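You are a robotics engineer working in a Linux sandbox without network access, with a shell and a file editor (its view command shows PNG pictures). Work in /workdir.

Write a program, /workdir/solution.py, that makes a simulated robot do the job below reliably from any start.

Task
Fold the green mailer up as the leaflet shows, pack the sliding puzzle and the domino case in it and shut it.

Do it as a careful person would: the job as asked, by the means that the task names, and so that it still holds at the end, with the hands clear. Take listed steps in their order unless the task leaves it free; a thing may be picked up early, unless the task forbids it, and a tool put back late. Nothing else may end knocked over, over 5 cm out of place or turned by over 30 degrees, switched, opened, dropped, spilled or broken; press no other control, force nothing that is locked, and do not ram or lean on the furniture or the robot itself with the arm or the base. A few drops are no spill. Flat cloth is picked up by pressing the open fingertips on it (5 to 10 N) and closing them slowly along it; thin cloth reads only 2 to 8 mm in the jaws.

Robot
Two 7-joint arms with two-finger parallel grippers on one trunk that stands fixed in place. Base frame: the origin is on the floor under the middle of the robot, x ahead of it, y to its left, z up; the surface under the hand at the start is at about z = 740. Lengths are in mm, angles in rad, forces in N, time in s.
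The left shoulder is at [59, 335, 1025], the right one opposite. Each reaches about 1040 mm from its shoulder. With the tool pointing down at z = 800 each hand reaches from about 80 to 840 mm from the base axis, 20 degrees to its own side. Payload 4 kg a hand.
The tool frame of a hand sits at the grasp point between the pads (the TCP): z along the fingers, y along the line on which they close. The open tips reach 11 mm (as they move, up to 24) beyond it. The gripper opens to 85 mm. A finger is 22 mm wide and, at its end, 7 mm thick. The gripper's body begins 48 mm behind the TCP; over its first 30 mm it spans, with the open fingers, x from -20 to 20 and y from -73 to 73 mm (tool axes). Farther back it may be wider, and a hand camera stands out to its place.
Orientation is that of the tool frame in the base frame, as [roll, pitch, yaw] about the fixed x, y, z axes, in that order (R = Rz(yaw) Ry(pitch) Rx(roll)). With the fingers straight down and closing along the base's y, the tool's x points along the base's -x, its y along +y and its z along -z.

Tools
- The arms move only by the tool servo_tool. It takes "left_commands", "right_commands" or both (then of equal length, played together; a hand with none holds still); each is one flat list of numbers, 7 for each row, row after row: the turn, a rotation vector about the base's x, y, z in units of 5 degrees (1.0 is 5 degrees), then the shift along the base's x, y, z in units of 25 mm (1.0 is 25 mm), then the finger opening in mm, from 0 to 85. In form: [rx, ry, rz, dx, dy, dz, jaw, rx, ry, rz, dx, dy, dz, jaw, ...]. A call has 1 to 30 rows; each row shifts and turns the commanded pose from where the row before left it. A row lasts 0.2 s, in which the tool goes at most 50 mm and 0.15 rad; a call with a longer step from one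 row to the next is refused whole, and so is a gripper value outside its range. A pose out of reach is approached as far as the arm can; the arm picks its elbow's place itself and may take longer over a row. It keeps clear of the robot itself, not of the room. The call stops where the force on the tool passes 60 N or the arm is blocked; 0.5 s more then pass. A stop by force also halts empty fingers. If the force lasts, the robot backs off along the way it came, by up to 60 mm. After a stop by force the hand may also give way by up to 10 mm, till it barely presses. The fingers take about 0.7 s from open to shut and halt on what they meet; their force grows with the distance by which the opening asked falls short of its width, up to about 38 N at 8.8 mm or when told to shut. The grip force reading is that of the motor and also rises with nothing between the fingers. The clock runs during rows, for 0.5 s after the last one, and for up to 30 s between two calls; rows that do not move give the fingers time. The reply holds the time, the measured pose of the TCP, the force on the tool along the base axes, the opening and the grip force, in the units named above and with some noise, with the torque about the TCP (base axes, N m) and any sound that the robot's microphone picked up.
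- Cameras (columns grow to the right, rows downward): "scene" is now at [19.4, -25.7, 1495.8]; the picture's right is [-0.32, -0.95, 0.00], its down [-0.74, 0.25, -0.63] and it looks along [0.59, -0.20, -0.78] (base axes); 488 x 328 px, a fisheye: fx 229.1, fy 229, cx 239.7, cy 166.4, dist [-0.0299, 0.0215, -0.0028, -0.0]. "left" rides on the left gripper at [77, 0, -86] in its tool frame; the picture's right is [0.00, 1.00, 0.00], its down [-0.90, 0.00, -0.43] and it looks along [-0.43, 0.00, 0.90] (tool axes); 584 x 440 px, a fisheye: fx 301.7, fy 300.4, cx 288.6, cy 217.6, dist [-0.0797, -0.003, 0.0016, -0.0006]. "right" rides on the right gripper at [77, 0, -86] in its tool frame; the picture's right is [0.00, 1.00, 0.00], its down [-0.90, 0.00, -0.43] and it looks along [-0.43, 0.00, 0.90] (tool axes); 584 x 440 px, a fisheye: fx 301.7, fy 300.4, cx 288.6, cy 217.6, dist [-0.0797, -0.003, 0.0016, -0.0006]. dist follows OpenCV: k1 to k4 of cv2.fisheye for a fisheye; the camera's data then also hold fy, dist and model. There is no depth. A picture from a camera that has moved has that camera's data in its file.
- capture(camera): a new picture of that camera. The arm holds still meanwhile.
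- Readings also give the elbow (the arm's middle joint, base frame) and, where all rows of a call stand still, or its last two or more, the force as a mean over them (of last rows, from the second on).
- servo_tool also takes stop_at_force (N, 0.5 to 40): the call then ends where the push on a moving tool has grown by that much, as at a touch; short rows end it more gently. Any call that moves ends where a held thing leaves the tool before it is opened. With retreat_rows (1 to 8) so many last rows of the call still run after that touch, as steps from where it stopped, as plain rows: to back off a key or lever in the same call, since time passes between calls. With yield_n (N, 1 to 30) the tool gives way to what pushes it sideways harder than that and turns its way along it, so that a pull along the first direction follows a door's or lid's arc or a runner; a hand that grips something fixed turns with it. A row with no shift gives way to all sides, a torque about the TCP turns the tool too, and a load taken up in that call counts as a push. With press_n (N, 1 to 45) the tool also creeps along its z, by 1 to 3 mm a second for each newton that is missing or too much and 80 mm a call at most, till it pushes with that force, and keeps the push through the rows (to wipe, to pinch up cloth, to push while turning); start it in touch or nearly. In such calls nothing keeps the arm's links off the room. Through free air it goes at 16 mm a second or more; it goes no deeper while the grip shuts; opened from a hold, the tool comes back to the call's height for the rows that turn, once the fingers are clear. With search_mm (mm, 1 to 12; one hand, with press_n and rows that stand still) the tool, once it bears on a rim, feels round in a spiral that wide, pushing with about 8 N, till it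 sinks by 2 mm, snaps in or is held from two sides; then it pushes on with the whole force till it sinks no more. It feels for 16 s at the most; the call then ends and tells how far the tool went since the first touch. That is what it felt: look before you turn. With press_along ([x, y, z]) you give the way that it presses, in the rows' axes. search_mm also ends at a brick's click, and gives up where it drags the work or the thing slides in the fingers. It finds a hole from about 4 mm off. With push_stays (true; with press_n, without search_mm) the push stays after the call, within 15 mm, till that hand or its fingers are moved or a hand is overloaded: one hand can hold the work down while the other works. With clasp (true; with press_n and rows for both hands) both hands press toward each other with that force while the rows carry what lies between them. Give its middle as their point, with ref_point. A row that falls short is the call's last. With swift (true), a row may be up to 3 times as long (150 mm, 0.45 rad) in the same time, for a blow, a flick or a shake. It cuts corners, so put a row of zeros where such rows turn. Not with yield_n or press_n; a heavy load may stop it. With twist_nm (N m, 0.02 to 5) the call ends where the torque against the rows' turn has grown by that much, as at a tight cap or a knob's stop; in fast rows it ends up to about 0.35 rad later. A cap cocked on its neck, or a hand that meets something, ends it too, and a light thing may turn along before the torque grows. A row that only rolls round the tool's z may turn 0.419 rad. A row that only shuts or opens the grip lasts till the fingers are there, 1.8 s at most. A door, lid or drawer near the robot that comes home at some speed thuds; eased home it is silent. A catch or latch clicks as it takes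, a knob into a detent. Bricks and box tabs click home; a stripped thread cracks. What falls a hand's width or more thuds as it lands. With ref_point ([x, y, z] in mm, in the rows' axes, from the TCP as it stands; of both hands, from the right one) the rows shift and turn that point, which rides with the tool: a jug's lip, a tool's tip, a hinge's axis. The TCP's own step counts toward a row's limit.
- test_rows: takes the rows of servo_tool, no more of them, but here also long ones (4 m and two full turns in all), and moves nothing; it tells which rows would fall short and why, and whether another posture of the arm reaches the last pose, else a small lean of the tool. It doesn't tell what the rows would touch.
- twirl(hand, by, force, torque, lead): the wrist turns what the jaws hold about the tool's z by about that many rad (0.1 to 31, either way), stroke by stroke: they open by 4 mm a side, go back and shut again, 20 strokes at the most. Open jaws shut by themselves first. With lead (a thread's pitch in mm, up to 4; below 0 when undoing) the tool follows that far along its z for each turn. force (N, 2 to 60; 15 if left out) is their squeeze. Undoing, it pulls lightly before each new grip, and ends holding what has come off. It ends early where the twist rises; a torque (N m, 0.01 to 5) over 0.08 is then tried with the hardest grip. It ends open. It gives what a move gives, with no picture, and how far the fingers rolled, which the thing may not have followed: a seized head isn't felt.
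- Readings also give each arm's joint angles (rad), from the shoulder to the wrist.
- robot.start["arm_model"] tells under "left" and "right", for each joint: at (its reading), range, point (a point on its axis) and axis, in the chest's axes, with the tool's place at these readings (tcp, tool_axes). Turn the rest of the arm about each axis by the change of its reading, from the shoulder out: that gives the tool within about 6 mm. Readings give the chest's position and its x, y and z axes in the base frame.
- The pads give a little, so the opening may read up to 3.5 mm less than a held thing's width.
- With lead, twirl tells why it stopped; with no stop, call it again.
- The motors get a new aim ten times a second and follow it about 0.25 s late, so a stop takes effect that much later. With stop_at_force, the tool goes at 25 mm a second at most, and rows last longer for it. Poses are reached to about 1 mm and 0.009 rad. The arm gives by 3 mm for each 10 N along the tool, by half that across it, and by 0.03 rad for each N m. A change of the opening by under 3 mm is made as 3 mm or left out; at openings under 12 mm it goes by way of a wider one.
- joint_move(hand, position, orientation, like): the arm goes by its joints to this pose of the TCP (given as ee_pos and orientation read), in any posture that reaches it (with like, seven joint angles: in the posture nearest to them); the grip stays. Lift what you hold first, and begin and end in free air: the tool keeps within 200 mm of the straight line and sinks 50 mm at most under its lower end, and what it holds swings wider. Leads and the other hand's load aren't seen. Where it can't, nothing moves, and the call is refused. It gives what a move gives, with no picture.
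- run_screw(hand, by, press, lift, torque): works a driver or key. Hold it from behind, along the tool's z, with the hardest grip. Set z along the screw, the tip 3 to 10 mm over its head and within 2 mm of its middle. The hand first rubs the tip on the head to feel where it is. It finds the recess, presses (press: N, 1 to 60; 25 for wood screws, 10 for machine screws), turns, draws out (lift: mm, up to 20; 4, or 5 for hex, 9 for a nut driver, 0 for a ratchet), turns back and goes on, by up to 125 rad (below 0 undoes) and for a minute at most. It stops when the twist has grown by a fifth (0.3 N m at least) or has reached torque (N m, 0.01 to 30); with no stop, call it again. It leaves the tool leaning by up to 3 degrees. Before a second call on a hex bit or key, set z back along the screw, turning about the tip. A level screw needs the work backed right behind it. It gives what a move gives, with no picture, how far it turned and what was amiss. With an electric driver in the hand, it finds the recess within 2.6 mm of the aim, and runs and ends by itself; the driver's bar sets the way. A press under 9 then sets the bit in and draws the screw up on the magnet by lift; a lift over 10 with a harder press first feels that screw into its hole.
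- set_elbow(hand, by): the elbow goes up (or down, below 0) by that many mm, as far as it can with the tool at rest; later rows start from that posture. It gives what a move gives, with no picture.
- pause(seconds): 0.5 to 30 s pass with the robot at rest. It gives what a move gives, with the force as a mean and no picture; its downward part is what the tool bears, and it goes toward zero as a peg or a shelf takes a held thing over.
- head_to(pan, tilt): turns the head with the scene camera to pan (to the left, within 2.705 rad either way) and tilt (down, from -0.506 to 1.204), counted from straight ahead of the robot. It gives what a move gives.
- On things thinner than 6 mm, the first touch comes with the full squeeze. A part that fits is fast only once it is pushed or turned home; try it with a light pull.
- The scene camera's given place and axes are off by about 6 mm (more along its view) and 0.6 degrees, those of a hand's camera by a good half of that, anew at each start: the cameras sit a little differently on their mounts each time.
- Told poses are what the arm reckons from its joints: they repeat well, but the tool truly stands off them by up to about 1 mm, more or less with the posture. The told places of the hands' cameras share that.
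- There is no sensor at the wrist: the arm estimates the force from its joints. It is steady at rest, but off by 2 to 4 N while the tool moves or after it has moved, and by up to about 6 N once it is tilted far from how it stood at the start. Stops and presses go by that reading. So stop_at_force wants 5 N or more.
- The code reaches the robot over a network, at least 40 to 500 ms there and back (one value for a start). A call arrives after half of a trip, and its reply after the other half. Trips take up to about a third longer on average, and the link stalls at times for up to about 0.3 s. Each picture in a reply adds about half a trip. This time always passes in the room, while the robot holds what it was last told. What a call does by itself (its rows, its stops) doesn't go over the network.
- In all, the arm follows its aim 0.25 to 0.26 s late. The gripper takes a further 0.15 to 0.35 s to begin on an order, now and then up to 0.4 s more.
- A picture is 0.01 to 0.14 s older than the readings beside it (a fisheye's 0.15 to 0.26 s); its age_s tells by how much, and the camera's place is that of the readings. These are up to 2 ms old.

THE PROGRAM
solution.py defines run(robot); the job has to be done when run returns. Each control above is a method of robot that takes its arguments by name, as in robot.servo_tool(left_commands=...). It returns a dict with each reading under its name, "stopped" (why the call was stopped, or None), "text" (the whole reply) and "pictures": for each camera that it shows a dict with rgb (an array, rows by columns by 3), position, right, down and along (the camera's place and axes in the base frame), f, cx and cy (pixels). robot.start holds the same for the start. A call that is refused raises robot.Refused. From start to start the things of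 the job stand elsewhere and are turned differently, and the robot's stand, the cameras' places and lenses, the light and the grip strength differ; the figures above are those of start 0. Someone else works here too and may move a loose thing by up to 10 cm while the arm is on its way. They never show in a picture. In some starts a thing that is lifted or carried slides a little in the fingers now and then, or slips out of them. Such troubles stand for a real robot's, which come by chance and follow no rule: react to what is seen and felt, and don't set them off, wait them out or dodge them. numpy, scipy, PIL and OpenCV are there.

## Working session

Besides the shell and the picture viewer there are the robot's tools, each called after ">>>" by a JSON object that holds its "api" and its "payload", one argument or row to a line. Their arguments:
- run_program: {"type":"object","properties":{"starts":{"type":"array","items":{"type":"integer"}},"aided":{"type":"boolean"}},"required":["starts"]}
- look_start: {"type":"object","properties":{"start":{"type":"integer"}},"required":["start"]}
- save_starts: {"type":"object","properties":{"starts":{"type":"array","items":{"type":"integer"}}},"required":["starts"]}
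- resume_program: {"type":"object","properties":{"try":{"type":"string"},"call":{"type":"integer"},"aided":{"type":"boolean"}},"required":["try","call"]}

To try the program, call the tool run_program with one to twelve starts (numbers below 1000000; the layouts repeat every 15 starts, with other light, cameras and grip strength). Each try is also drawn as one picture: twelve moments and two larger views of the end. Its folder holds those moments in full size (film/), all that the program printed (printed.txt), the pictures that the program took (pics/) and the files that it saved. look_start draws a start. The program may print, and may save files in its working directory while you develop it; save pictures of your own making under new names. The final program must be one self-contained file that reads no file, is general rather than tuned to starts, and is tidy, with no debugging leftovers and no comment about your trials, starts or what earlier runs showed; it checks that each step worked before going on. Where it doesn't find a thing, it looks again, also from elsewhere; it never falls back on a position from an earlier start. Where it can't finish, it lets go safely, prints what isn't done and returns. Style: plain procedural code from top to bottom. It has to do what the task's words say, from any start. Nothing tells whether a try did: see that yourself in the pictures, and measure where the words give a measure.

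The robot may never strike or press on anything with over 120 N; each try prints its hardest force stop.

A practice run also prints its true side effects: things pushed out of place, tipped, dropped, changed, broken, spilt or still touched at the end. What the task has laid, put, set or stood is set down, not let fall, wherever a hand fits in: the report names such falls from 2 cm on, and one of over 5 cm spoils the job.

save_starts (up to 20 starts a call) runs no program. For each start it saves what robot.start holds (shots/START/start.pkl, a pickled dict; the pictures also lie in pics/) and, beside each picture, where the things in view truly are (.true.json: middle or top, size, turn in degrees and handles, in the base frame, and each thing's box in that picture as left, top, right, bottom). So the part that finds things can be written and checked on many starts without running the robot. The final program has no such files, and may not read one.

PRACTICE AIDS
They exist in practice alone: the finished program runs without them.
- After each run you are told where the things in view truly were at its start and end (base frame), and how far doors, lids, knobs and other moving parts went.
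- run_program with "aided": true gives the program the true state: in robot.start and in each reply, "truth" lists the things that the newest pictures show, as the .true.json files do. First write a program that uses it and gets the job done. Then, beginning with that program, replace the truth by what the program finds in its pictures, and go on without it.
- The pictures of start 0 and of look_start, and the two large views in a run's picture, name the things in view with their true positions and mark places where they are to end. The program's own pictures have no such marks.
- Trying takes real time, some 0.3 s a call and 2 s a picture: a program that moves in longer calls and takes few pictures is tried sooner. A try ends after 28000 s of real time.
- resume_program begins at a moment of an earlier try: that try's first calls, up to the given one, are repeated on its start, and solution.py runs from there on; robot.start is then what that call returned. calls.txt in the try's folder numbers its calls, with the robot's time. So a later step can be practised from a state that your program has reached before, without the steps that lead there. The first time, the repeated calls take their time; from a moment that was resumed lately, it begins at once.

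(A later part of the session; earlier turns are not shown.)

```bash
cd /workdir && cat src/30_see.py src/35_items.py src/40_look.py
```

```text
# ---------------------------------------------------------------- seeing the mailer

def project(shot, points, mount=None):
    """Pixels of base-frame points; mount is the shift and turn by which the camera sits off its told place."""
    mount = S.mount[shot.name] if mount is None else mount
    d = ((points - shot.position) @ shot.axes.T - mount[:3]) @ cv2.Rodrigues(np.radians(mount[3:]))[0]
    r = np.hypot(d[..., 0], d[..., 1]) + 1e-9
    t = np.arctan2(r, d[..., 2])
    bent = t * np.polyval([*shot.dist[::-1], 1], t * t)
    return shot.centre + shot.focal * d[..., :2] * (bent / r)[..., None]


def sample(image, pixels):
    """The image's values at the given pixels; zero outside it."""
    flat = pixels.reshape(-1, 2).astype(np.float32)
    grid = np.resize(flat, (len(flat) // 1000 + 1, 1000, 2))
    values = cv2.remap(image, grid, None, cv2.INTER_LINEAR).reshape(-1, *image.shape[2:])
    return values[:len(flat)].reshape(*pixels.shape[:-1], *image.shape[2:])


def as_shot(name, picture):
    """A picture with its camera's data and a map of how green each pixel is."""
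    rgb = cv2.GaussianBlur(np.asarray(picture["rgb"], np.float32), (0, 0), 0.7)
    excess = rgb[..., 1] - (rgb[..., 0] + rgb[..., 2]) / 2
    green = (excess > 0.15 * rgb[..., 1] + 1.5) & (rgb[..., 1] > 1.08 * rgb[..., 0]) & (rgb[..., 1] > rgb[..., 2])
    return SimpleNamespace(
        name=name, rgb=rgb, excess=excess, green=green.astype(np.float32), position=np.array(picture["position"]),
        axes=np.array([picture["right"], picture["down"], picture["along"]]), dist=list(picture["dist"]),
        focal=np.array([picture["f"], picture["fy"]]), centre=np.array([picture["cx"], picture["cy"]]))


def rim_points():
    """Points along every panel's outline: the panel, the flat coordinates, and the outline's direction there."""
    rows = []
    for index, (_, _, _, outline) in enumerate(PANELS.values()):
        corners = np.array(outline, float)
        for a, b in zip(corners, np.roll(corners, -1, axis=0)):
            length = np.linalg.norm(b - a)
            count = max(1, round(length / 4))
            rows += [(index, *(a + (b - a) * k / count), *(b - a) / length, k == 0) for k in range(count)]
    rows = np.array(rows)
    flat = np.zeros(len(rows))
    return rows[:, 0].astype(int), np.c_[rows[:, 1:3], flat], np.c_[rows[:, 3:5], flat], rows[:, 5] > 0


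RIM_PANEL, RIM_POINT, RIM_WAY, RIM_CORNER = rim_points()
UNKNOWNS = ["x", "y", "yaw"] + CREASES + [(hand, k) for hand in HANDS for k in range(6)]


def known_state():
    return np.array([*S.origin[:2], S.yaw, *(S.angles[name] for name in CREASES), *S.mount["left"], *S.mount["right"]])


def keep_state(state):
    S.origin, S.yaw = np.array([*state[:2], TABLE]), float(state[2])
    S.angles = dict(zip(CREASES, map(float, state[3:])))
    S.mount.update(left=state[-12:-6], right=state[-6:])


def rim_pixels(shot, state, along=0.0):
    """Where the outline of each panel's nearer face falls in a picture."""
    places = folded(dict(zip(CREASES, state[3:]))).values()
    turns = about_z(state[2]) @ np.array([turn for turn, _ in places])
    shifts = np.array([shift for _, shift in places]) @ about_z(state[2]).T + [*state[:2], TABLE]
    facing = np.sign(np.sum((shot.position - shifts) * turns[:, :, 2], axis=1))
    shifts += turns[:, :, 2] * facing[:, None] * CARD / 2
    points = np.einsum("nij,nj->ni", turns[RIM_PANEL], RIM_POINT + along * RIM_WAY) + shifts[RIM_PANEL]
    return project(shot, points, {"left": state[-12:-6], "right": state[-6:]}.get(shot.name))


def silhouette(shot, pixels):
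    mask = np.zeros(shot.green.shape, np.uint8)
    for index in range(len(PANELS)):
        cv2.fillPoly(mask, [np.round(pixels[RIM_PANEL == index] * 16).astype(np.int32)], 1, shift=4)
    return mask.astype(np.float32)


def match_edges(shot, state, reach):
    """Pair the model's silhouette with green edges: the points, their normals, the edges, and the share found."""
    pixels = rim_pixels(shot, state)
    way = rim_pixels(shot, state, 1.0) - pixels
    normal = way[:, ::-1] * [1, -1] / (np.linalg.norm(way, axis=1, keepdims=True) + 1e-9)
    mask = silhouette(shot, pixels)
    ahead, behind = sample(mask, pixels + 2.5 * normal), sample(mask, pixels - 2.5 * normal)
    normal *= np.sign(behind - ahead)[:, None]
    in_view = np.all((pixels > 8) & (pixels < np.array(mask.shape[::-1]) - 8), axis=1)
    clear = sample(mask, pixels + 6 * normal) < 0.1
    chosen = np.flatnonzero((np.abs(behind - ahead) > 0.9) & in_view & clear & ~RIM_CORNER)
    pixels, normal = pixels[chosen], normal[chosen]
    steps = np.arange(-reach - 3, reach + 3.1, 0.5)
    lines = pixels[:, None] + steps[None, :, None] * normal[:, None]
    green, excess = sample(shot.green, lines), sample(shot.excess, lines)
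    drop = np.maximum(excess[:, 4:-8] - excess[:, 8:-4], 0) * ((green[:, :-12] > 0.7) & (green[:, 12:] < 0.3))
    steps = steps[6:-6]
    peak = steps[np.argmax(drop / (1 + (steps / reach) ** 2), axis=1)]
    weight = drop ** 2 * (np.abs(steps - peak[:, None]) <= 2)
    found = weight.sum(axis=1) > 0
    offset = weight[found] @ steps / weight[found].sum(axis=1)
    edges = pixels[found] + offset[:, None] * normal[found]
    return chosen[found], normal[found], edges, np.sum(np.abs(offset) < 2.5) / max(len(chosen), 40)


def fit(shots, state, spread):
    """Adjust the unknowns named in spread, each held to its present value that loosely, to the green edges."""
    free = [UNKNOWNS.index(name) for name in spread]
    prior, stiffness = state[free], 1 / np.array(list(spread.values()), float) ** 2
    state = state.copy()
    for reach in (24, 24, 16, 16, 10, 10, 6, 6, 4, 4):
        matrix, pull, shares = np.diag(stiffness), stiffness * (prior - state[free]), []
        for shot in shots:
            points, normal, edges, share = match_edges(shot, state, reach)
            pixels = rim_pixels(shot, state)[points]
            miss = np.sum((edges - pixels) * normal, axis=1)
            slopes = np.array([np.sum((rim_pixels(shot, state + 0.1 * np.eye(len(state))[k])[points] - pixels)
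                                      * normal, axis=1) / 0.1 for k in free])
            weight = 1 / (1 + (3 * miss / reach) ** 2) ** 2 / reach
            matrix += (slopes * weight) @ slopes.T
            pull += (slopes * weight) @ miss
            shares.append(share)
        state[free] += np.linalg.solve(matrix, pull)
    return state, min(shares)


def overlap(shot, state):
    """How well the model covers the green of a picture; other things may hide some of it."""
    return np.sum(silhouette(shot, rim_pixels(shot, state)) * (shot.green - 0.35))


def search_place(shot, state, reach, turn):
    """The place and yaw, within the given ranges, at which the model lies best on the green."""
    places = folded(dict(zip(CREASES, state[3:])))
    points = []
    for name, (_, _, _, outline) in PANELS.items():
        corners = np.c_[outline, np.zeros(len(outline))]
        points += [(0.85 * corners + 0.15 * corners.mean(axis=0)) @ places[name][0].T + places[name][1]]
    points = np.vstack(points)
    shifts = np.arange(-reach, reach + 1, 12)
    grid = np.array([(state[0] + dx, state[1] + dy, TABLE) for dx in shifts for dy in shifts])
    green, candidates = cv2.GaussianBlur(shot.green, (0, 0), 3), []
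    for yaw in state[2] + np.arange(-turn, turn + 1, 6):
        cover = sample(green, project(shot, grid[:, None] + points @ about_z(yaw).T)).sum(axis=1)
        candidates += [np.r_[grid[k, :2], yaw, state[3:]] for k in np.argsort(-cover)[:4]]
    return max(candidates, key=lambda candidate: overlap(shot, candidate))


def search_angles(shot, state, ranges):
    """Try each named crease through its range and keep the angle that covers the green best."""
    for name, (low, high) in ranges.items():
        k = UNKNOWNS.index(name)
        trials = [np.r_[state[:k], angle, state[k + 1:]] for angle in np.arange(low, high + 1, 5)]
        state = max([state] + trials, key=lambda trial: overlap(shot, trial) - 3 * abs(trial[k] - state[k]))
    return state


# ---------------------------------------------------------------- seeing the table and the things to pack

def plan_view(shot, x, y, yaw, reach, height, scale):
    """The picture as it lies on a level plane around x, y; columns run along yaw, scale mm a pixel."""
    steps = np.arange(-reach, reach + 1, scale)
    grid = np.stack([*np.meshgrid(steps, steps), np.zeros((len(steps), len(steps)))], axis=-1)
    return sample(shot.rgb, project(shot, grid @ about_z(yaw).T + [x, y, TABLE + height])) + 8


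def table_edge(shot, y):
    """The x of the table's near edge, where the grey top gives way to the redder floor; None if it doesn't show."""
    colour = np.log(plan_view(shot, 470, y, 0, 200, 0, 1))[:, 50:-50]
    bare = (colour[..., 1] - (colour[..., 0] + colour[..., 2]) / 2 < 0.12) & (colour.max(axis=-1) > np.log(24))
    redness = colour[..., 0] - colour[..., 2]
    drop = cv2.blur(redness, (8, 1))[:, :-10] - cv2.blur(redness, (8, 1))[:, 10:]
    usable = cv2.erode(bare.astype(np.uint8), np.ones((3, 23)))[:, 5:-5] > 0
    score = np.sum(np.clip(drop, -0.25, 0.25) * usable, axis=0) / np.maximum(usable.sum(axis=0), 60)
    return 324.5 + np.argmax(score) if score.max() > 0.1 else None


def item_print(name, scale):
    """What an item's top looks like: how blue for the puzzle, how dark for the domino case."""
    x, y = np.meshgrid(*(np.arange(-size // 2 + 2, size // 2 - 1) for size in ITEMS[name]))
    if name == "sliding puzzle":
        yellow = (np.round(x / 15.5) + np.round(y / 15.5)) % 2
        pattern = np.where(np.maximum(abs(x), abs(y)) > 23, 1, -yellow)
    else:
        pips = [(-10, -31), (10, -31), (-10, -11), (10, -11), (-10, 11), (0, 21), (10, 31)]
        pattern = sum(np.hypot(x - a, y - b) < 3 for a, b in pips) + 0.7 * (y == 0) * (abs(x) < 17)
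    return cv2.GaussianBlur(pattern.astype(np.float32), (0, 0), 1.2)[::scale, ::scale]


def item_match(view, name, scale):
    """How well an item's print matches a plan view at best, and how many mm from the view's middle."""
    if name == "sliding puzzle":
        feature = (view[..., 2] - view[..., 0]) / (view[..., 2] + view[..., 0])
    else:
        grey = view.mean(axis=-1)
        feature = 1 - grey / cv2.morphologyEx(grey, cv2.MORPH_CLOSE, np.ones((10 // scale | 1,) * 2))
    pattern = item_print(name, scale)
    contrast = cv2.matchTemplate(feature, pattern, cv2.TM_CCOEFF) / (pattern.var() * pattern.size)
    score = cv2.matchTemplate(feature, pattern, cv2.TM_CCOEFF_NORMED) * (contrast > 0.08)
    _, best, _, place = cv2.minMaxLoc(score)
    return best, (np.array(place) - (np.array(score.shape[::-1]) - 1) / 2) * scale


def find_item(shot, name, x, y, reach, height):
    """An item's x, y and the yaw of its width, if it lies near x, y with its top at that height."""
    period = 90 if name == "sliding puzzle" else 360
    best, yaw = 0, 0
    for turns, reach, scale in ((np.arange(0, period, 7.5), reach + 50, 2), (np.arange(-6, 7), 56, 1)):
        matches = [(*item_match(plan_view(shot, x, y, yaw + turn, reach, height, scale), name, scale), yaw + turn)
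                   for turn in turns]
        best, shift, yaw = max(matches, key=lambda match: match[0])
        x, y = [x, y] + about_z(yaw)[:2, :2] @ shift
    S.best = best
    return np.array([x, y, yaw]) if best > 0.62 else None


# ---------------------------------------------------------------- looking about

def take(camera):
    return as_shot(camera, call("capture", camera=camera)["pictures"][camera])


def look(hand, ranges):
    """Fit the mailer's place, and the creases within their ranges, to a new picture. Tells whether it matched."""
    shot = take(hand)
    spread = {"x": 10, "y": 10, "yaw": 5, **{name: 3 for name in CREASES if S.angles[name]}}
    spread.update(dict.fromkeys(ranges, 12))
    state, share = fit([shot], search_angles(shot, known_state(), ranges), spread)
    if share < 0.7:
        moved = fit([shot], search_angles(shot, search_place(shot, state, 120, 30), ranges), spread)
        state, share = moved if moved[1] > share + 0.05 else (state, share)
    if share > 0.55:
        keep_state(state)
    return share > 0.55


def inspect(hand, ranges=None):
    """Look at the mailer from where a free hand is, and if need be from higher up and from aside."""
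    pose = S.aim[hand]
    for shift in ([0, 0, 0], [0, 0, 70], [-50, -60 * SIDE[hand], 90]):
        if any(shift):
            move(hand, within_reach(hand, shifted(pose, shift)))
        if look(hand, ranges or {}):
            return
    raise Trouble("the mailer can't be made out")


def hover(hand, x, y, height, spin):
    """Bring a hand upright and open over a place, or as near to it as it reaches."""
    move(hand, within_reach(hand, np.array([x, y, TABLE + height, spin, 0, 0, 85])))


def find_blank():
    """Find the flat blank, and from several views of it how the hand cameras sit on their mounts."""
    for y in (170, 20, 320, 170):
        hover("right", 500, -350, 260, 180)
        hover("left", 570, y, 270, 180)
        shot = take("left")
        start = np.r_[570, y, -90, np.zeros(len(UNKNOWNS) - 3)]
        spread = {"x": 20, "y": 20, "yaw": 10}
        state, share = fit([shot], search_place(shot, start, 240, 180), spread)
        if share < 0.5:
            continue
        keep_state(state)
        x, y, _ = to_base([0, 50, 0])
        shots = []
        for height, spin in ((230, 180), (150, 270), (230, 360)):
            hover("left", x, y, height, spin)
            shots.append(take("left"))
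        hover("left", 480, 480, 260, 215)
        for height, spin in ((200, 0), (230, 180)):
            hover("right", x, min(y - 60, 60), height, spin)
            shots.append(take("right"))
        spread.update({(hand, k): 3.5 if k < 3 else 0.35 for hand in HANDS for k in range(6)})
        state, share = fit(shots, state, spread)
        if share > 0.6:
            keep_state(state)
            return shots
    raise Trouble("the flat mailer wasn't found")


def search_item(name, places):
    """Look for an item from above the given places, and then from all round them."""
    x, y = places[0]
    for x, y in [*places, (x + 120, y), (x - 80, y - 130), (x - 80, y + 130), (620, -170), (620, -330), (620, 0)]:
        hover("right", x, y, 250, 180)
        found = find_item(take("right"), name, x, y, 280, ITEM_HEIGHT + 3)
        if found is not None:
            return found
    raise Trouble(f"the {name} wasn't found")


def survey():
    """Find the blank, the table's edge and the items, and choose where along the edge to fold."""
    hover("right", 500, -350, 260, 180)
    for hand in HANDS:
        settle_arm(hand)
    edges = [table_edge(shot, shot.position[1]) for shot in find_blank()]
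    if edges.count(None) > 2:
        raise Trouble("the table's edge wasn't found")
    S.edge = np.median([edge for edge in edges if edge is not None])
    S.items = {name: search_item(name, [(640, -170)]) for name in ITEMS}
    swept = np.vstack([RIM_POINT @ about_z(yaw).T + [S.edge + x, 0, 0] for x, yaw in ((72, -65), (25, -90))])
    for S.work_y in range(200, 251, 10):
        if all(np.hypot(swept[:, 0] - x, swept[:, 1] + S.work_y - y).min() > 75 for x, y, _ in S.items.values()):
            break
    hover("right", 480, -250, 260, 180)
```

```bash
cd /workdir && cat src/50_tray.py
```

```text
# ---------------------------------------------------------------- sliding the blank to the table's edge

def drag(shift):
    """Slide the blank under a pressing finger; it lags a little behind."""
    pose = np.r_[to_base([0, -10, 0]), 215, 0, 0, 0]
    move("left", above(pose, 60))
    hold_flat("left", pose, 12)
    move("left", shifted(S.aim["left"], shift * (1.12 + 5 / np.linalg.norm(shift))), 4)
    lift_off("left", 60)


def swivel(turn, pivot):
    """Turn the blank by pushing the edge of its left side flap round the point where it pivots."""
    way, centre = np.sign(turn), to_base(pivot)
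    start = to_base([-195, 71 * way, -0.5]) - centre
    path = []
    for angle in np.linspace(0, turn + 2.3 * way, 12):
        point = centre + about_z(angle) @ start
        path.append(np.r_[point, max(270 + S.yaw + angle, 160), np.clip((420 - point[0]) / 10, 0, 12), 0, 0])
    move("left", [above(path[0], 100), above(path[0], 10)])
    move("left", path[0], 4)
    move("left", path[1:], 8)
    move("left", above(path[-1], 60))


def view_from_above(ranges=None):
    move("left", within_reach("left", np.r_[to_base([0, -10, 170]), max(270 + S.yaw, 180), 0, 0, 0]))
    inspect("left", ranges)


def slide_to_edge():
    """Lay the blank aslant with its front wall over the table's edge, where a finger gets under it."""
    goal, yaw, pivot = np.array([S.edge + 72, S.work_y, TABLE]), -65, [60, 55, 0]
    for _ in range(12):
        view_from_above()
        if abs(wrap(yaw - S.yaw)) > 4:
            shift = goal + about_z(yaw) @ pivot - to_base(pivot)
            shift[0] = min(shift[0] + 20, 0)
            if np.linalg.norm(shift) > 40:
                drag(shift)
            else:
                swivel(np.clip(wrap(yaw - S.yaw), -40, 65), pivot)
        elif np.linalg.norm(goal - S.origin) > 5:
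            drag(goal - S.origin)
        else:
            return
    raise Trouble("the blank doesn't slide into place")


# ---------------------------------------------------------------- the front and back walls

def start_back_crease():
    """Hold the back wall down and swing the front of the blank up, so that the lid stands off the table after."""
    def under(v, z, u=-35):
        return at(u, v, z, 270, 280, 50)

    def arc(a):
        r, u = between([(0, 160, -35), (60, 150, -20), (90, 145, -20)], a)
        return under(54.6 - r * cos(a) - 8 * sin(a), r * sin(a) - 8 * cos(a), u)

    for _ in range(3):
        slide_to_edge()
        holding = at(0, 90, 0, 450, 90, 17, 85)
        move("left", above(holding, 150))
        hold_flat("left", holding, 20)
        move("right", [under(-150, 120), under(-145, -25), under(-110, -25), arc(0)])
        sweep("right", arc, 0, 92)
        sweep("right", arc, 92, 20, 25)
        move("right", [under(-160, 60), under(-160, 200)])
        lift_off("left", 150)
        move("left", [at(0, 0, 150, 450, jaw=85), at(0, 0, 70, 450, jaw=85)])
        move("left", at(0, 0, 2, 450, jaw=85), 8)
        move("left", at(0, 0, 170, 450, jaw=85))
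        S.angles["back wall"] = 38
        inspect("left", {"back wall": (0, 60)})
        if S.angles["back wall"] > 28:
            return
        park("right")
    raise Trouble("the lid doesn't stay up from the table")


def fold_back_wall():
    """Hold the base down and push the back wall far past upright, since the card springs back."""
    keys = [(35, 120, 325, 165, 78), (45, 95, 315, 160, 78), (55, 88, 305, 158, 78), (75, 56, 290, 158, 72),
            (90, 52, 280, 158, 65), (115, 50, 260, 160, 55), (150, 50, 245, 165, 45)]

    def push(a):
        r, *stance = between(keys, a)
        return touch("back wall", {"back wall": a}, -66, 54.6 + r, *stance)

    for dwell in (15, 30, 30):
        move("left", [at(-150, 60, 170, 320), at(-150, 170, 120, 320, 170, 76), at(-150, 170, 44, 320, 170, 76)])
        holding = at(0, -40, 0, 270, 270, 54, 85)
        move("right", above(holding, 100))
        hold_flat("right", holding, 20)
        move("left", at(-68, 160, 44, 320, 165, 76), 20)
        sweep("left", push, 35, 156)
        wait(dwell)
        sweep("left", push, 156, 70)
        move("left", behind(S.aim["left"], 100))
        lift_off("right", 0)
        move("right", [above(behind(S.aim["right"], 100), 50), at(230, -50, 200, 270)])
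        move("left", [above(S.aim["left"], 100), at(-160, 0, 170, 270)])
        S.angles.update({"back wall": 84, "left back ear": -10, "right back ear": -10})
        view_from_above({"back wall": (35, 100)})
        if S.angles["back wall"] > 75:
            return
    raise Trouble("the back wall doesn't stay up")


def fold_front_wall():
    """Hold the base down and push the front wall from below, likewise far past upright."""
    keys = [(-20, -35, 54, 285, 50), (20, -35, 48, 285, 50), (60, -20, 45, 300, 55), (100, 12, 45, 320, 55),
            (170, 18, 47, 330, 50)]

    def push(a):
        u, r, *stance = between(keys, a)
        return touch("front wall", {"front wall": a}, u, -54.6 - r, 270, *stance)

    for dwell in (15, 30, 30):
        holding = at(-28, 14, 0, 270, 270, 4, 85)
        move("left", above(holding, 120))
        hold_flat("left", holding, 25)
        move("right", [at(60, -160, 150, 270, 300, 30), at(-35, -150, 100, 270, 285, 50),
                       at(-35, -145, -25, 270, 285, 50), push(-20)])
        sweep("right", push, -20, 165)
        wait(dwell)
        sweep("right", push, 165, 65)
        move("right", above(behind(S.aim["right"], 60), 80))
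        lift_off("left", 100)
        park("right", 0)
        S.angles.update({"front wall": 84, "left front ear": -10, "right front ear": -10})
        view_from_above({"front wall": (0, 100)})
        if S.angles["front wall"] > 72:
            return
        park("right")
    raise Trouble("the front wall doesn't stay up")


# ---------------------------------------------------------------- holding the mailer by its front wall

def grip_pose(hand, jaw=0, v=-54.6):
    s = SIDE[hand]
    return at(22 * s, v, 30, 270 - 270 * s, 90 - 90 * s, 18, jaw)


def holds_card(hand):
    return 1.2 < opening(hand) < 6


def grab(hand):
    for _ in range(3):
        move(hand, above(grip_pose(hand, 50, -60), 150))
        inspect(hand)
        move(hand, above(grip_pose(hand, 50, -60), 60))
        move(hand, grip_pose(hand, 50, -60), 20)
        move(hand, [grip_pose(hand, 20, -57), *[grip_pose(hand)] * 4], 5)
        if holds_card(hand):
            S.angles["front wall"] = 90
            return
        release(hand)
    raise Trouble("the front wall can't be gripped")


def release(hand):
    move(hand, [with_jaw(above(S.aim[hand], 2), 40)] * 3)
    move(hand, above(S.aim[hand], 170))


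def carry(x, y):
    """Slide the mailer square to the table's edge with the right hand, which keeps holding it."""
    goal = np.array([x, y, TABLE])
    for _ in range(4):
        if not holds_card("right"):
            release("right")
            grab("right")
        S.origin, S.yaw = goal, -90.0
        if not move("right", grip_pose("right"), 10, carrying=True):
            S.origin = S.origin + S.aim["right"][:3] - grip_pose("right")[:3]
            S.origin[2] = TABLE
        move("left", at(-170, -30, 170, 270))
        inspect("left")
        if holds_card("right") and np.linalg.norm(S.origin - goal) < 7 and abs(S.yaw + 90) < 3:
            return
        move("left", at(-300, 10, 260, 270))
        release("right")
    raise Trouble("the mailer can't be moved into place")


# ---------------------------------------------------------------- the ears and the side walls

def fold_ear(hand, name):
    s, end = SIDE[hand], 1 if "back" in name else -1

    def push(a):
        toward, lean = between([(0, 0, 55), (90, 0, 55), (170, -28 * end, 40)], a)
        return touch(name, {"back wall": 83, "front wall": 90, name: a}, 121 * s, 74 * end,
                     270, 90 - s * (90 - toward), lean)

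    beside = shifted(push(-25), about_z(S.yaw) @ [0, 16 * end, 0])
    move(hand, [behind(beside, 70), beside, push(-25)])
    sweep(hand, push, -25, 164)
    wait(3)
    sweep(hand, push, 164, 65)
    move(hand, behind(S.aim[hand], 70))
    S.angles[name] = 92


def fold_ears(hand):
    """Turn both ears of this hand's side in, while the other hand holds the mailer."""
    s, ears = SIDE[hand], [f"{hand} front ear", f"{hand} back ear"]
    for _ in range(3):
        move(hand, at(190 * s, -60, 150, 270, 90 - 90 * s, 45))
        fold_ear(hand, ears[0])
        move(hand, [at(190 * s, 20, 90, 270, 90 - 90 * s, 55), at(190 * s, 105, 80, 270, 90 - 90 * s, 55)])
        fold_ear(hand, ears[1])
        move(hand, at(170 * s, -30, 170, 270, 90 - 90 * s, 15))
        inspect(hand, dict.fromkeys(ears, (-15, 95)))
        if min(S.angles[name] for name in ears) > 45:
            S.angles.update(dict.fromkeys(ears, 92))
            return
    raise Trouble(f"the {hand} ears don't stay in")


def straighten_back_wall():
    """The side walls only roll in over the ears when the back wall stands about upright."""
    def push(a):
        return touch("back wall", {"back wall": a}, 70, 100.6, 270, 20, 58)

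    move("right", [at(190, 105, 100, 270, 0, 55), behind(push(55), 70), push(55)])
    sweep("right", push, 55, 100, 8)
    wait(3)
    sweep("right", push, 100, 70, 5)
    move("right", behind(S.aim["right"], 70))


def raise_right_wall():
    """Get under the right side flap where it overhangs the table and stand it up."""
    def push(a):
        r, v, *stance = between([(15, 48, -44, 300, 50), (40, 48, -44, 320, 56), (70, 50, -43, 335, 56),
                                 (90, 52, -42, 340, 55)], a)
        return touch("right outer wall", {"right outer wall": a}, 88.2 + r, v, 270, *stance)

    before = shifted(push(-20), about_z(S.yaw) @ [0, -35, 0])
    move("right", [above(before, 120), before, push(-20)], 30)
    sweep("right", push, -20, 90)
    wait(3)
    move("right", [push(70), at(160, -40, 45, 270, 355, 60)], 20)


def raise_left_wall():
    """The same on the left, where the arm has to come from the flap's end."""
    def corner_at(u, v, z, toward, lean):
        pose = at(u, v, z, toward + 180, toward, lean)
        return shifted(pose, -11 * axes(pose)[:, 0])

    path = [corner_at(*key) for key in (
        (-240, -42, -10, 208, 62), (-205, -42, -10, 208, 62), (-203, -40, 20, 204, 62), (-185, -25, 45, 192, 65),
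        (-155, -10, 45, 180, 65), (-128, 0, 42, 180, 65), (-105, 0, 48, 180, 65), (-89, 0, 52, 180, 62))]
    move("left", [above(path[0], 120), path[0]])
    move("left", path[1:], 13)
    wait(3)
    move("left", [*path[6:3:-1], corner_at(-190, 0, 60, 180, 65)], 25)


def roll_wall(hand):
    """Roll the inner wall over the ears with the open fingers as a vee, and press its tabs into their slots."""
    s = SIDE[hand]
    keys = [(185, 78, 76, 20), (150, 84, 76, 32), (122, 90, 74, 46), (94, 96, 66, 58), (66, 94, 52, 62),
            (48, 78, 38, 62), (42, 57, 26, 56), (44, 36, 10, 46), (54, 20, 0, 35.5), (60, 15, 0, 29.5),
            (69, 18, 8, 20.7), (76, 16.5, 5, 13.6), (80.3, 15, 0, 9.2)]
    path = [at(s * (u + jaw / 2 * cos(lean)), -4, z - jaw / 2 * sin(lean), 270, 90 - 90 * s, lean, jaw)
            for u, z, lean, jaw in keys]
    move(hand, path[0])
    move(hand, path[1:7], 10)
    move(hand, path[7:10], 8)
    move(hand, [*path[10:], path[-1], path[-1]], 4)
    unloaded = force(hand)
    set_jaw(hand, 5)
    bear_down(hand, 50, unloaded, sink=4)
    move(hand, np.r_[measured(hand)[:3], S.aim[hand][3:]], 8)
    move(hand, [with_jaw(path[-1], 34)] * 4)
    move(hand, above(S.aim[hand], 85))
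    set_jaw(hand, 0)


def fold_side_wall(hand):
    """Fold this hand's side wall until it stands locked, while the other hand holds the mailer."""
    s, (outer, top, inner) = SIDE[hand], (f"{hand} {part}" for part in ("outer wall", "wall top", "inner wall"))
    for _ in range(3):
        if S.angles[outer] < 30:
            park(hand)
            raise_left_wall() if hand == "left" else raise_right_wall()
        roll_wall(hand)
        move(hand, at(170 * s, -30, 170, 270, 90 - 90 * s, 15))
        S.angles.update(dict.fromkeys((outer, top, inner), 90))
        inspect(hand, {outer: (0, 90), top: (0, 90), inner: (0, 90)})
        if S.angles[outer] > 78:
            S.angles.update(dict.fromkeys((outer, top, inner), 90))
            move(hand, at(85 * s, -4, 110, 270))
            press_on(hand, at(85 * s, -4, 66, 270), 32)
            lift_off(hand, 100)
            return
    raise Trouble(f"the {hand} side wall doesn't lock")


def fold_all_ears():
    park("left")
    grab("right")
    carry(S.edge + 25, S.work_y)
    fold_ears("left")
    change_hands("left")
    fold_ears("right")
    straighten_back_wall()


def change_hands(holder):
    """Let this hand take over the hold on the front wall."""
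    other = "right" if holder == "left" else "left"
    park(holder, 270 - 270 * SIDE[holder])
    release(other)
    park(other)
    grab(holder)


def fold_side_walls():
    fold_side_wall("right")
    change_hands("right")
    fold_side_wall("left")
```

```bash
cd /workdir && cat src/60_pack.py src/70_lid.py src/90_run.py; cat mk2.sh extra.py dev.py; ls
```

```text
# ---------------------------------------------------------------- packing

def grasp_pose(name):
    """The best pose, down at the table, for taking an item across its width.

    The hand leans toward its camera, as it must in the box to keep off the lid, and further where reach needs it.
    """
    x, y, yaw = S.items[name]
    to_shoulder = np.array([59 - x, -335 - y]) / np.hypot(59 - x, -335 - y)
    choices = []
    for turn in (0, 90, 180, 270) if name == "sliding puzzle" else (90, 270):
        spin = 40 + wrap(yaw + turn - 40)
        side = np.array([cos(spin), sin(spin)])
        for extra in range(25):
            pose = np.r_[x, y, TABLE, spin, 12 * side + extra * to_shoulder, ITEMS[name][0] + 22]
            if not overreach("right", above(pose, 80)).any():
                break
        cost = 8 * extra + 0.1 * abs(spin - 130) + 200 * (pose[4:6] @ side < 9)
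        cost += max(0, 230 - np.linalg.norm([x, y] + 110 * side - S.origin[:2]))
        for other in S.items.values():
            gaps = [np.linalg.norm([x, y] + way * 45 * axes(pose)[:2, 1] - other[:2]) for way in (1, -1)]
            cost += 0 if other is S.items[name] else 3 * max(0, 80 - min(gaps))
        choices.append((cost, pose))
    return min(choices, key=lambda choice: choice[0])[1]


def holds_item(name):
    return abs(opening("right") - ITEMS[name][0] + 1) < 3.5


def feel_down(pose):
    """Lower the right hand toward a pose until it touches. Tells how far above the pose that was."""
    move("right", above(pose, 16), 5, stop_at_force=8) and move("right", above(pose, -3), 2, stop_at_force=8)
    return measured("right")[2] - pose[2]


def pick(name):
    """Take an item off the board or the table. Tells how far the hand leans toward its camera."""
    for _ in range(6):
        x, y, _ = S.items[name]
        hover("right", x - 10, y, 150, 180)
        found = find_item(take("right"), name, x, y, 130, ITEM_HEIGHT + 3)
        S.items[name] = search_item(name, [(x, y)]) if found is None else found
        pose = grasp_pose(name)
        move("right", [within_reach("right", above(pose, 150)), above(pose, 80)])
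        found = find_item(take("right"), name, *pose[:2], 30, ITEM_HEIGHT + 4)
        if found is not None and np.linalg.norm(found[:2] - pose[:2]) < 12:
            pose[:4] = *found[:2], TABLE, pose[3] + wrap(found[2] - pose[3], 90)
            frame = axes(pose)
            pose[2] += 11 * abs(frame[2, 0]) + (pose[6] / 2 + 5) * abs(frame[2, 1])
            move("right", above(pose, 32), 25)
            clearance = feel_down(pose)
            if clearance < 10:
                move("right", above(pose, max(clearance, 0) + 3), 5)
                set_jaw("right", ITEMS[name][0] - 7)
                if holds_item(name):
                    return pose[4] * cos(pose[3]) + pose[5] * sin(pose[3])
                set_jaw("right", pose[6])
        move("right", within_reach("right", above(S.aim["right"], 120)))
    raise Trouble(f"the {name} can't be picked up")


def packing_pose(u, v, z, pitch, roll, jaw):
    return at(u, v, z, 270, np.degrees(np.arctan2(-pitch, roll)), np.hypot(pitch, roll), jaw)


def set_down(name, pose):
    """Lower a held item until it rests, let go and draw back; unless it meets something on the way."""
    if feel_down(pose) > 16 and holds_item(name):
        move("right", above(pose, 90), 20, carrying=True)
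        return False
    move("right", above(np.r_[measured("right")[:3], S.aim["right"][3:]], 0.5))
    set_jaw("right", ITEMS[name][0] + 6)
    move("right", behind(S.aim["right"], 90), 20)
    return True


def carry_in(name, pitch, u, roll):
    """Bring the held item low to the mailer, see how it sits in the fingers, and set it down inside at u."""
    jaw = S.aim["right"][6]
    beside = packing_pose(250, 10, 50, pitch, 0, jaw)
    lifted = within_reach("right", above(S.aim["right"], 40))
    if not (move("right", [lifted, packing_pose(310, 10, 50, pitch, 0, jaw), beside], 25, carrying=True)
            and holds_item(name)):
        return
    held = find_item(take("right"), name, *beside[:2], 20, 50 + ITEM_HEIGHT - 5)
    if held is not None:
        goal = packing_pose(u, 3 - to_box([*held[:2], 0])[1] + 10, 7 + roll / 3, pitch, roll, jaw)
        over = [packing_pose(170, 0, 95, pitch, 0, jaw), above(goal, 88)]
        if not move("right", over, 25, carrying=True) or set_down(name, goal):
            return
        move("right", over[0], 25, carrying=True)
    set_down(name, above(beside, -45))


def in_box(name):
    """Where an item lies in the mailer, as u, v and turn; None if it isn't seen there."""
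    move("right", [above(S.aim["right"], max(0, TABLE + 100 - S.aim["right"][2])), packing_pose(10, 0, 130, 12, 5, 85)])
    inspect("right")
    found = find_item(take("right"), name, *S.origin[:2], 60, ITEM_HEIGHT + CARD)
    if found is None:
        return None
    u, v, _ = to_box([*found[:2], 0])
    return (u, v, wrap(found[2] - S.yaw, 90)) if abs(u) < 65 and abs(v) < 35 else None


def pack(name, u, roll):
    for _ in range(5):
        carry_in(name, pick(name), u, roll)
        x, y = S.aim["right"][:2]
        place = in_box(name)
        if place:
            del S.items[name]
            return place
        S.items[name] = search_item(name, [(x, min(y, 0))])
    raise Trouble(f"the {name} doesn't get into the mailer")


def pack_puzzle():
    """Set the puzzle down in the mailer and push it to the right, short of where the lid's wing comes in."""
    carry(S.edge + 80, 200)
    release("right")
    move("left", at(-300, 10, 260, 270))
    u, v, _ = pack("sliding puzzle", 13, 0)
    for _ in range(3):
        if u > 30:
            return
        start = packing_pose(u - 28 - 24, v, 9, 12, 8, 0)
        move("right", [above(start, 90), above(start, 80), above(start, 20)], 25)
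        move("right", [start, packing_pose(33 - 28 - 14, v, 9, 12, 8, 0)], 4)
        move("right", [start, above(start, 90)], 20)
        u, v, _ = in_box("sliding puzzle") or (0, 0, 0)
    raise Trouble("the puzzle doesn't slide aside")


def pack_domino_case():
    """The hand only gets near enough to the left wall by leaning away from it."""
    pack("domino case", -35, 13)


# ---------------------------------------------------------------- the lid

def fold_wing(hand):
    """Crimp a wing against the upright lid between the open fingers."""
    s, name = SIDE[hand], f"{hand} wing"

    def crimp(u, v, jaw):
        return at(s * u, v + jaw / 2, 124, 270 - 90 * s, 90 - 90 * s, 75, jaw)

    path = [crimp(*key) for key in ((120, 82, 0), (118, 52, 0), (106, 30, 14), (88, 14, 58), (66, 11, 56),
                                    (48, 21, 39), (37, 36, 21.5), (33, 46.5, 10))]
    for dwell in (3, 15, 15):
        park(hand, 270 - 90 * s)
        move(hand, [above(behind(path[0], 60), 40), path[0]])
        move(hand, path[1:], 10)
        wait(dwell)
        move(hand, crimp(50, -8, 72), 15)
        move(hand, behind(S.aim[hand], 110))
        S.angles[name] = 99
        move(hand, at(150 * s, -60, 200, 270, 90 - 90 * s, 15))
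        inspect(hand, {name: (0, 110)})
        if S.angles[name] > 88:
            return
    raise Trouble(f"the {name} doesn't stay folded")


def fold_wings():
    park("right", 0)
    grab("right")
    carry(max(575, S.edge + 70), 160)
    fold_wing("left")
    change_hands("left")
    fold_wing("right")
    release("left")
    park("left", 360)


def lid_point(name, lid, tuck, v, out=0.0):
    """The v and z of a point on the lid or its tuck flap."""
    return on_panel(name, {"back wall": 90, "lid": lid, "tuck": tuck}, 0, v, out)[1:]


def over_lid(v, z, lean, jaw):
    """A pose over the mailer's middle, the fingers closing from front to back, by the tip of the front one."""
    return at(0, v + jaw / 2 * cos(lean), z + jaw / 2 * sin(lean), 360, 270, lean, jaw)


def steady_mailer():
    """Hold the mailer down by the top of its right wall, with the camera facing the lid's side."""
    park("right", 180)
    inspect("right")
    pose = at(86.5, -4, 65.8, 180, 0, 78, 60)
    pose = shifted(pose, 11 * axes(pose)[:, 0])
    move("right", above(behind(pose, 30), 40))
    press_on("right", pose, 14)


def bend_tuck():
    """Pinch the tuck flap and bend it forward. It has to keep some spring, which holds the lid shut."""
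    def pinch(lid, tuck, jaw=0):
        return at(0, *lid_point("tuck", lid, tuck, 247), 360, 270, lid + tuck, jaw)

    steady_mailer()
    for _ in range(3):
        lid, tuck = S.angles["lid"], S.angles["tuck"]
        move("left", [at(-150, 70, 290, 360, jaw=60), behind(pinch(lid, tuck, 60), 80), pinch(lid, tuck, 60)])
        move("left", [pinch(lid, tuck, jaw) for jaw in (30, 10, 0, 0, 0, 0)])
        if holds_card("left"):
            sweep("left", lambda a: pinch(-25 * a / 118, a), tuck, 118, 15)
            wait(4)
            move("left", [pinch(-20, 95), pinch(-10, 72)], 15)
            S.angles.update(lid=-6, tuck=67)
        set_jaw("left", 40)
        move("left", behind(S.aim["left"], 60))
        if look("right", {"lid": (-20, 20), "tuck": (0, 90)}) and S.angles["tuck"] > 52:
            return
    raise Trouble("the tuck flap doesn't stay bent")


def shut_lid():
    """Bring the lid down with the back finger while the front one steers the tuck flap inside the front wall."""
    def on_lid(lid, from_edge, lean, jaw):
        v, z = lid_point("lid", lid, 0, 223 - from_edge, CARD / 2)
        return over_lid(v - jaw * cos(lean), z - jaw * sin(lean), lean, jaw)

    def on_both(lid, tuck):
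        front = lid_point("tuck", lid, tuck, 261, CARD / 2)
        span = lid_point("lid", lid, tuck, 188, CARD / 2) - front
        return over_lid(*front, np.degrees(np.arctan2(span[1], span[0])), np.linalg.norm(span))

    for _ in range(3):
        move("left", [at(0, -40, 260, 360, 270, 45, 85), over_lid(15, 245, 0, 85), over_lid(15, 154, 0, 85)])
        move("left", [on_lid(0, 16, 0, 85), on_lid(20, 20, 0, 85), on_lid(38, 28, -4, 85), on_lid(52, 35, -12, 85)], 12)
        for stretch in ([(52, 66), (52, 88), (52, 110)], [(59, 110)], [(67, 109)]):
            move("left", [on_both(*angles) for angles in stretch], 6)
        move("left", on_lid(70, 35, 20, 62), 6)
        move("left", over_lid(-82, 72, 5, 60), 8)
        move("left", over_lid(-84, 62, 0, 60), 3)
        move("left", above(S.aim["left"], 150))
        S.angles.update(lid=90, tuck=90)
        wait(3)
        inspect("left", {"lid": (50, 90), "tuck": (55, 90)})
        if S.angles["lid"] > 85:
            lift_off("right", 20)
            move("right", behind(S.aim["right"], 60))
            return
    raise Trouble("the lid doesn't stay shut")


# ---------------------------------------------------------------- the job

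def begin(robot):
    S.robot, S.reply, S.clicks = robot, robot.start, 0
    S.aim = dict.fromkeys(HANDS, np.array([0, 0, 0, 180.0]))
    S.aim = {hand: measured(hand) for hand in HANDS}
    S.mount = {hand: np.zeros(6) for hand in HANDS}
    S.origin, S.yaw, S.angles = np.array([570, 150, TABLE]), -90.0, dict.fromkeys(CREASES, 0.0)


def clear_hands():
    for hand in HANDS:
        park(hand)


STEPS = [("find the mailer and the items", survey), ("start the back crease", start_back_crease),
         ("fold the back wall", fold_back_wall), ("fold the front wall", fold_front_wall),
         ("fold the ears in", fold_all_ears), ("fold the side walls", fold_side_walls),
         ("pack the sliding puzzle", pack_puzzle), ("pack the domino case", pack_domino_case),
         ("fold the lid's wings", fold_wings), ("bend the tuck flap", bend_tuck), ("shut the lid", shut_lid),
         ("clear the hands", clear_hands)]


def run(robot):
    begin(robot)
    for index, (_, step) in enumerate(STEPS):
        try:
            step()
        except (Trouble, robot.Refused) as trouble:
            print(f"Stopped because {trouble}. Not done:", ", ".join(what for what, _ in STEPS[index:]))
            return
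    print("The mailer is folded, packed and shut.")
#!/bin/bash
# mk2.sh ["body" [run call]]  : dev build;   mk2.sh final : final build
if [ "$1" = final ]; then cat src/*.py > solution.py; python3 -m py_compile solution.py; exit; fi
cat src/*.py dev.py extra.py > solution.py
R=None
if [ -n "$2" ]; then R=$(python3 -c "
import pickle,glob
d=pickle.load(open(glob.glob('runs/$2*')[0]+'/saved.pkl','rb')); n=$3; print((n,d[n]))"); fi
echo "RESUME=$R" >> solution.py
if [ -n "$1" ]; then printf 'def run(robot):\n    begin(robot)\n    %s\n' "$1" >> solution.py; fi
python3 -m py_compile solution.py

def steps(a,b=99):
    for what,step in STEPS[a:b]:
        note('=====',what,'t',S.reply['t'])
        try: step()
        except (Trouble,S.robot.Refused) as e:
            import traceback; note('TROUBLE',e,[f'{f.name}:{f.lineno}' for f in traceback.extract_tb(e.__traceback__)]); print('TROUBLE',e)
            for h in HANDS: note(h,S.reply[h+'_joint angles'],S.aim[h])
            call('capture',camera='scene'); report('end'); return
    call('capture',camera='scene'); report('end')
_find_item=find_item
def find_item(shot,name,*a):
    r=_find_item(shot,name,*a); t=D.T.get(name)
    note('item',name,f'{S.best:.2f}',r,(f"err {np.r_[r[:2]-t['centre'][:2],wrap(r[2]-t['yaw'],90)]} z {t['centre'][2]} tilt {t['tilt']}" if r is not None and t and name in D.seen else t and (t['centre'],t['tilt'],name in D.seen))); return r
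_feel=feel_down
def feel_down(pose):
    r=_feel(pose); note('feel',round(r,1),force('right'),opening('right')); return r
def ang(tag,*cams):
    seen=set()
    for c in cams or ('scene',): call('capture',camera=c); seen|=set(D.seen)
    m=D.T['green mailer']
    note(tag,' '.join(f"{short(n)}={D.T[n]['now']:.0f}" for n in CREASES if n in seen and abs(D.T[n]['now'])>0.5),'| box',to_box(m['centre']),m['yaw'],m['tilt'],
         *[f"| {h[0]} {to_box(measured(h)[:3])} F {force(h)@about_z(S.yaw)} op {opening(h)} {S.reply[h+'_finger_force']}" for h in HANDS])
def exp1():
    h='right'; ang('crimp','scene','left'); q=S.aim[h].copy(); f0=force(h); set_jaw(h,0); ang('shut','scene','left')
    for i in range(8):
        move(h,above(S.aim[h],-5),3); ang(i,'left')
        if measured(h)[2]<TABLE+9: break
    move(h,np.r_[measured(h)[:3],S.aim[h][3:]],8); ang('relaxed','scene','left')
    move(h,[with_jaw(q,34)]*4); ang('open','scene','left')

# ======================== development wrapper
import pickle, os, copy, time
np.set_printoptions(precision=1, suppress=True, linewidth=200)
D=SimpleNamespace(n=0,T={},seen=[],saved={},log=open('log.txt','w'))
_call=call
def _name(n): return n.replace('green mailer ','').replace('lid wing','wing').replace('tuck flap','tuck')
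def _plain(x):
    if isinstance(x,np.ndarray): return ('A',x.tolist())
    if isinstance(x,dict): return {k:_plain(v) for k,v in x.items()}
    if isinstance(x,np.floating): return float(x)
    return x
def _back(x):
    if isinstance(x,tuple) and len(x)==2 and x[0]=='A': return np.array(x[1])
    if isinstance(x,dict): return {k:_back(v) for k,v in x.items()}
    return x
def _snap(): return {k:_plain(v) for k,v in vars(S).items() if k not in('robot','reply')}
def call(control,**kw):
    D.saved[D.n]=_snap() if control!='servo_tool' else {**_snap(),'aim':D.aim}
    try: r=_call(control,**kw)
    except S.robot.Refused as e:
        D.log.write(f'== REFUSED {control} {str(kw)[:300]} {e}\n'); raise
    D.n+=1; D.aim=_plain(S.aim); D.saved[D.n]=_snap(); pickle.dump(D.saved,open('saved.pkl','wb'))
    who=[f.name for f in __import__('traceback').extract_stack()[:-1] if f.name not in('move','call','<module>','run','_run_code','_run_module_code','run_path','_run_module_as_main')]
    D.log.write(f'== {D.n} {control} {">".join(who)} {str(kw)[:120]}\n{r["text"]}\n'); D.log.flush()
    if control=='capture':
        for t in r.get('truth',[]): D.T[_name(t['name'])]=t
        D.seen=[_name(t['name']) for t in r.get('truth',[])]
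        pickle.dump((kw['camera'],r['pictures'][kw['camera']],dict(D.T),D.seen,_snap()),open(f'cap{D.n:03d}.pkl','wb'))
    for l in r['text'].split('\n'):
        if any(k in l for k in ('reach','short','blocked','heard','stopped in')): D.log.write('!! '+l+'\n'); note('  !',who[-1] if who else '',l[:110])
    if control=='joint_move': D.aim={**D.aim,kw['hand']:_plain(measured(kw['hand'],S.aim[kw['hand']][6]))}
    return r
def note(*a): print(f'[{D.n}]',*a,file=D.notes,flush=True)
D.notes=open('notes.txt','w')
def short(n): return ''.join(w[0] for w in n.split()) if ' ' in n else n
def report(tag):
    m=D.T.get('green mailer')
    o=f'{tag} {S.origin[:2]} {S.yaw:.1f}'
    if m and 'green mailer' in D.seen: o+=f" err {about_z(-S.yaw)[:2,:2]@(S.origin[:2]-m['centre'][:2])} {S.yaw-m['yaw']:.1f}"+(f" tilt {m['tilt']}" if m['tilt'] else '')
    for n in CREASES:
        t=D.T[n]['now'] if n in D.seen else None
        if abs(S.angles[n])>2 or abs(t or 0)>2: o+=f" {short(n)}={S.angles[n]:.0f}"+(f'/{t:.0f}' if t is not None else '')
    note(o)
def show(tag,*hs): note(tag,*[f"| {h[0]} {to_box(measured(h)[:3])} F {force(h)@about_z(S.yaw)} op {opening(h)}" for h in hs or HANDS])
if 'look' in globals():
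    _look=look
    def look(*a,**k):
        r=_look(*a,**k); report(f"{__import__('traceback').extract_stack()[-3].name}>{__import__('traceback').extract_stack()[-2].name} {a[0][0]} {r} {getattr(D,'share',0):.2f}"); return r
    _fit=fit
    def fit(*a,**k):
        r=_fit(*a,**k); D.share=r[1]; return r
_begin=begin
def begin(robot):
    _begin(robot)
    if RESUME:
        D.n=RESUME[0]
        for k,v in RESUME[1].items(): setattr(S,k,_back(v))
    D.aim=_plain(S.aim)
__pycache__
dev.py
edge0.py
extra.py
geo.py
kin.py
lg.py
lib0.py
lib1.py
lib2.py
mk.sh
mk2.sh
off.py
ov.py
pics
rp.py
runs
shots
solution.py
src
st.py
st_042.py
start0
tc.py
tf.py
ti.py
ti0.py
tp.py
tr.py
tv.py
v
vis.py
```

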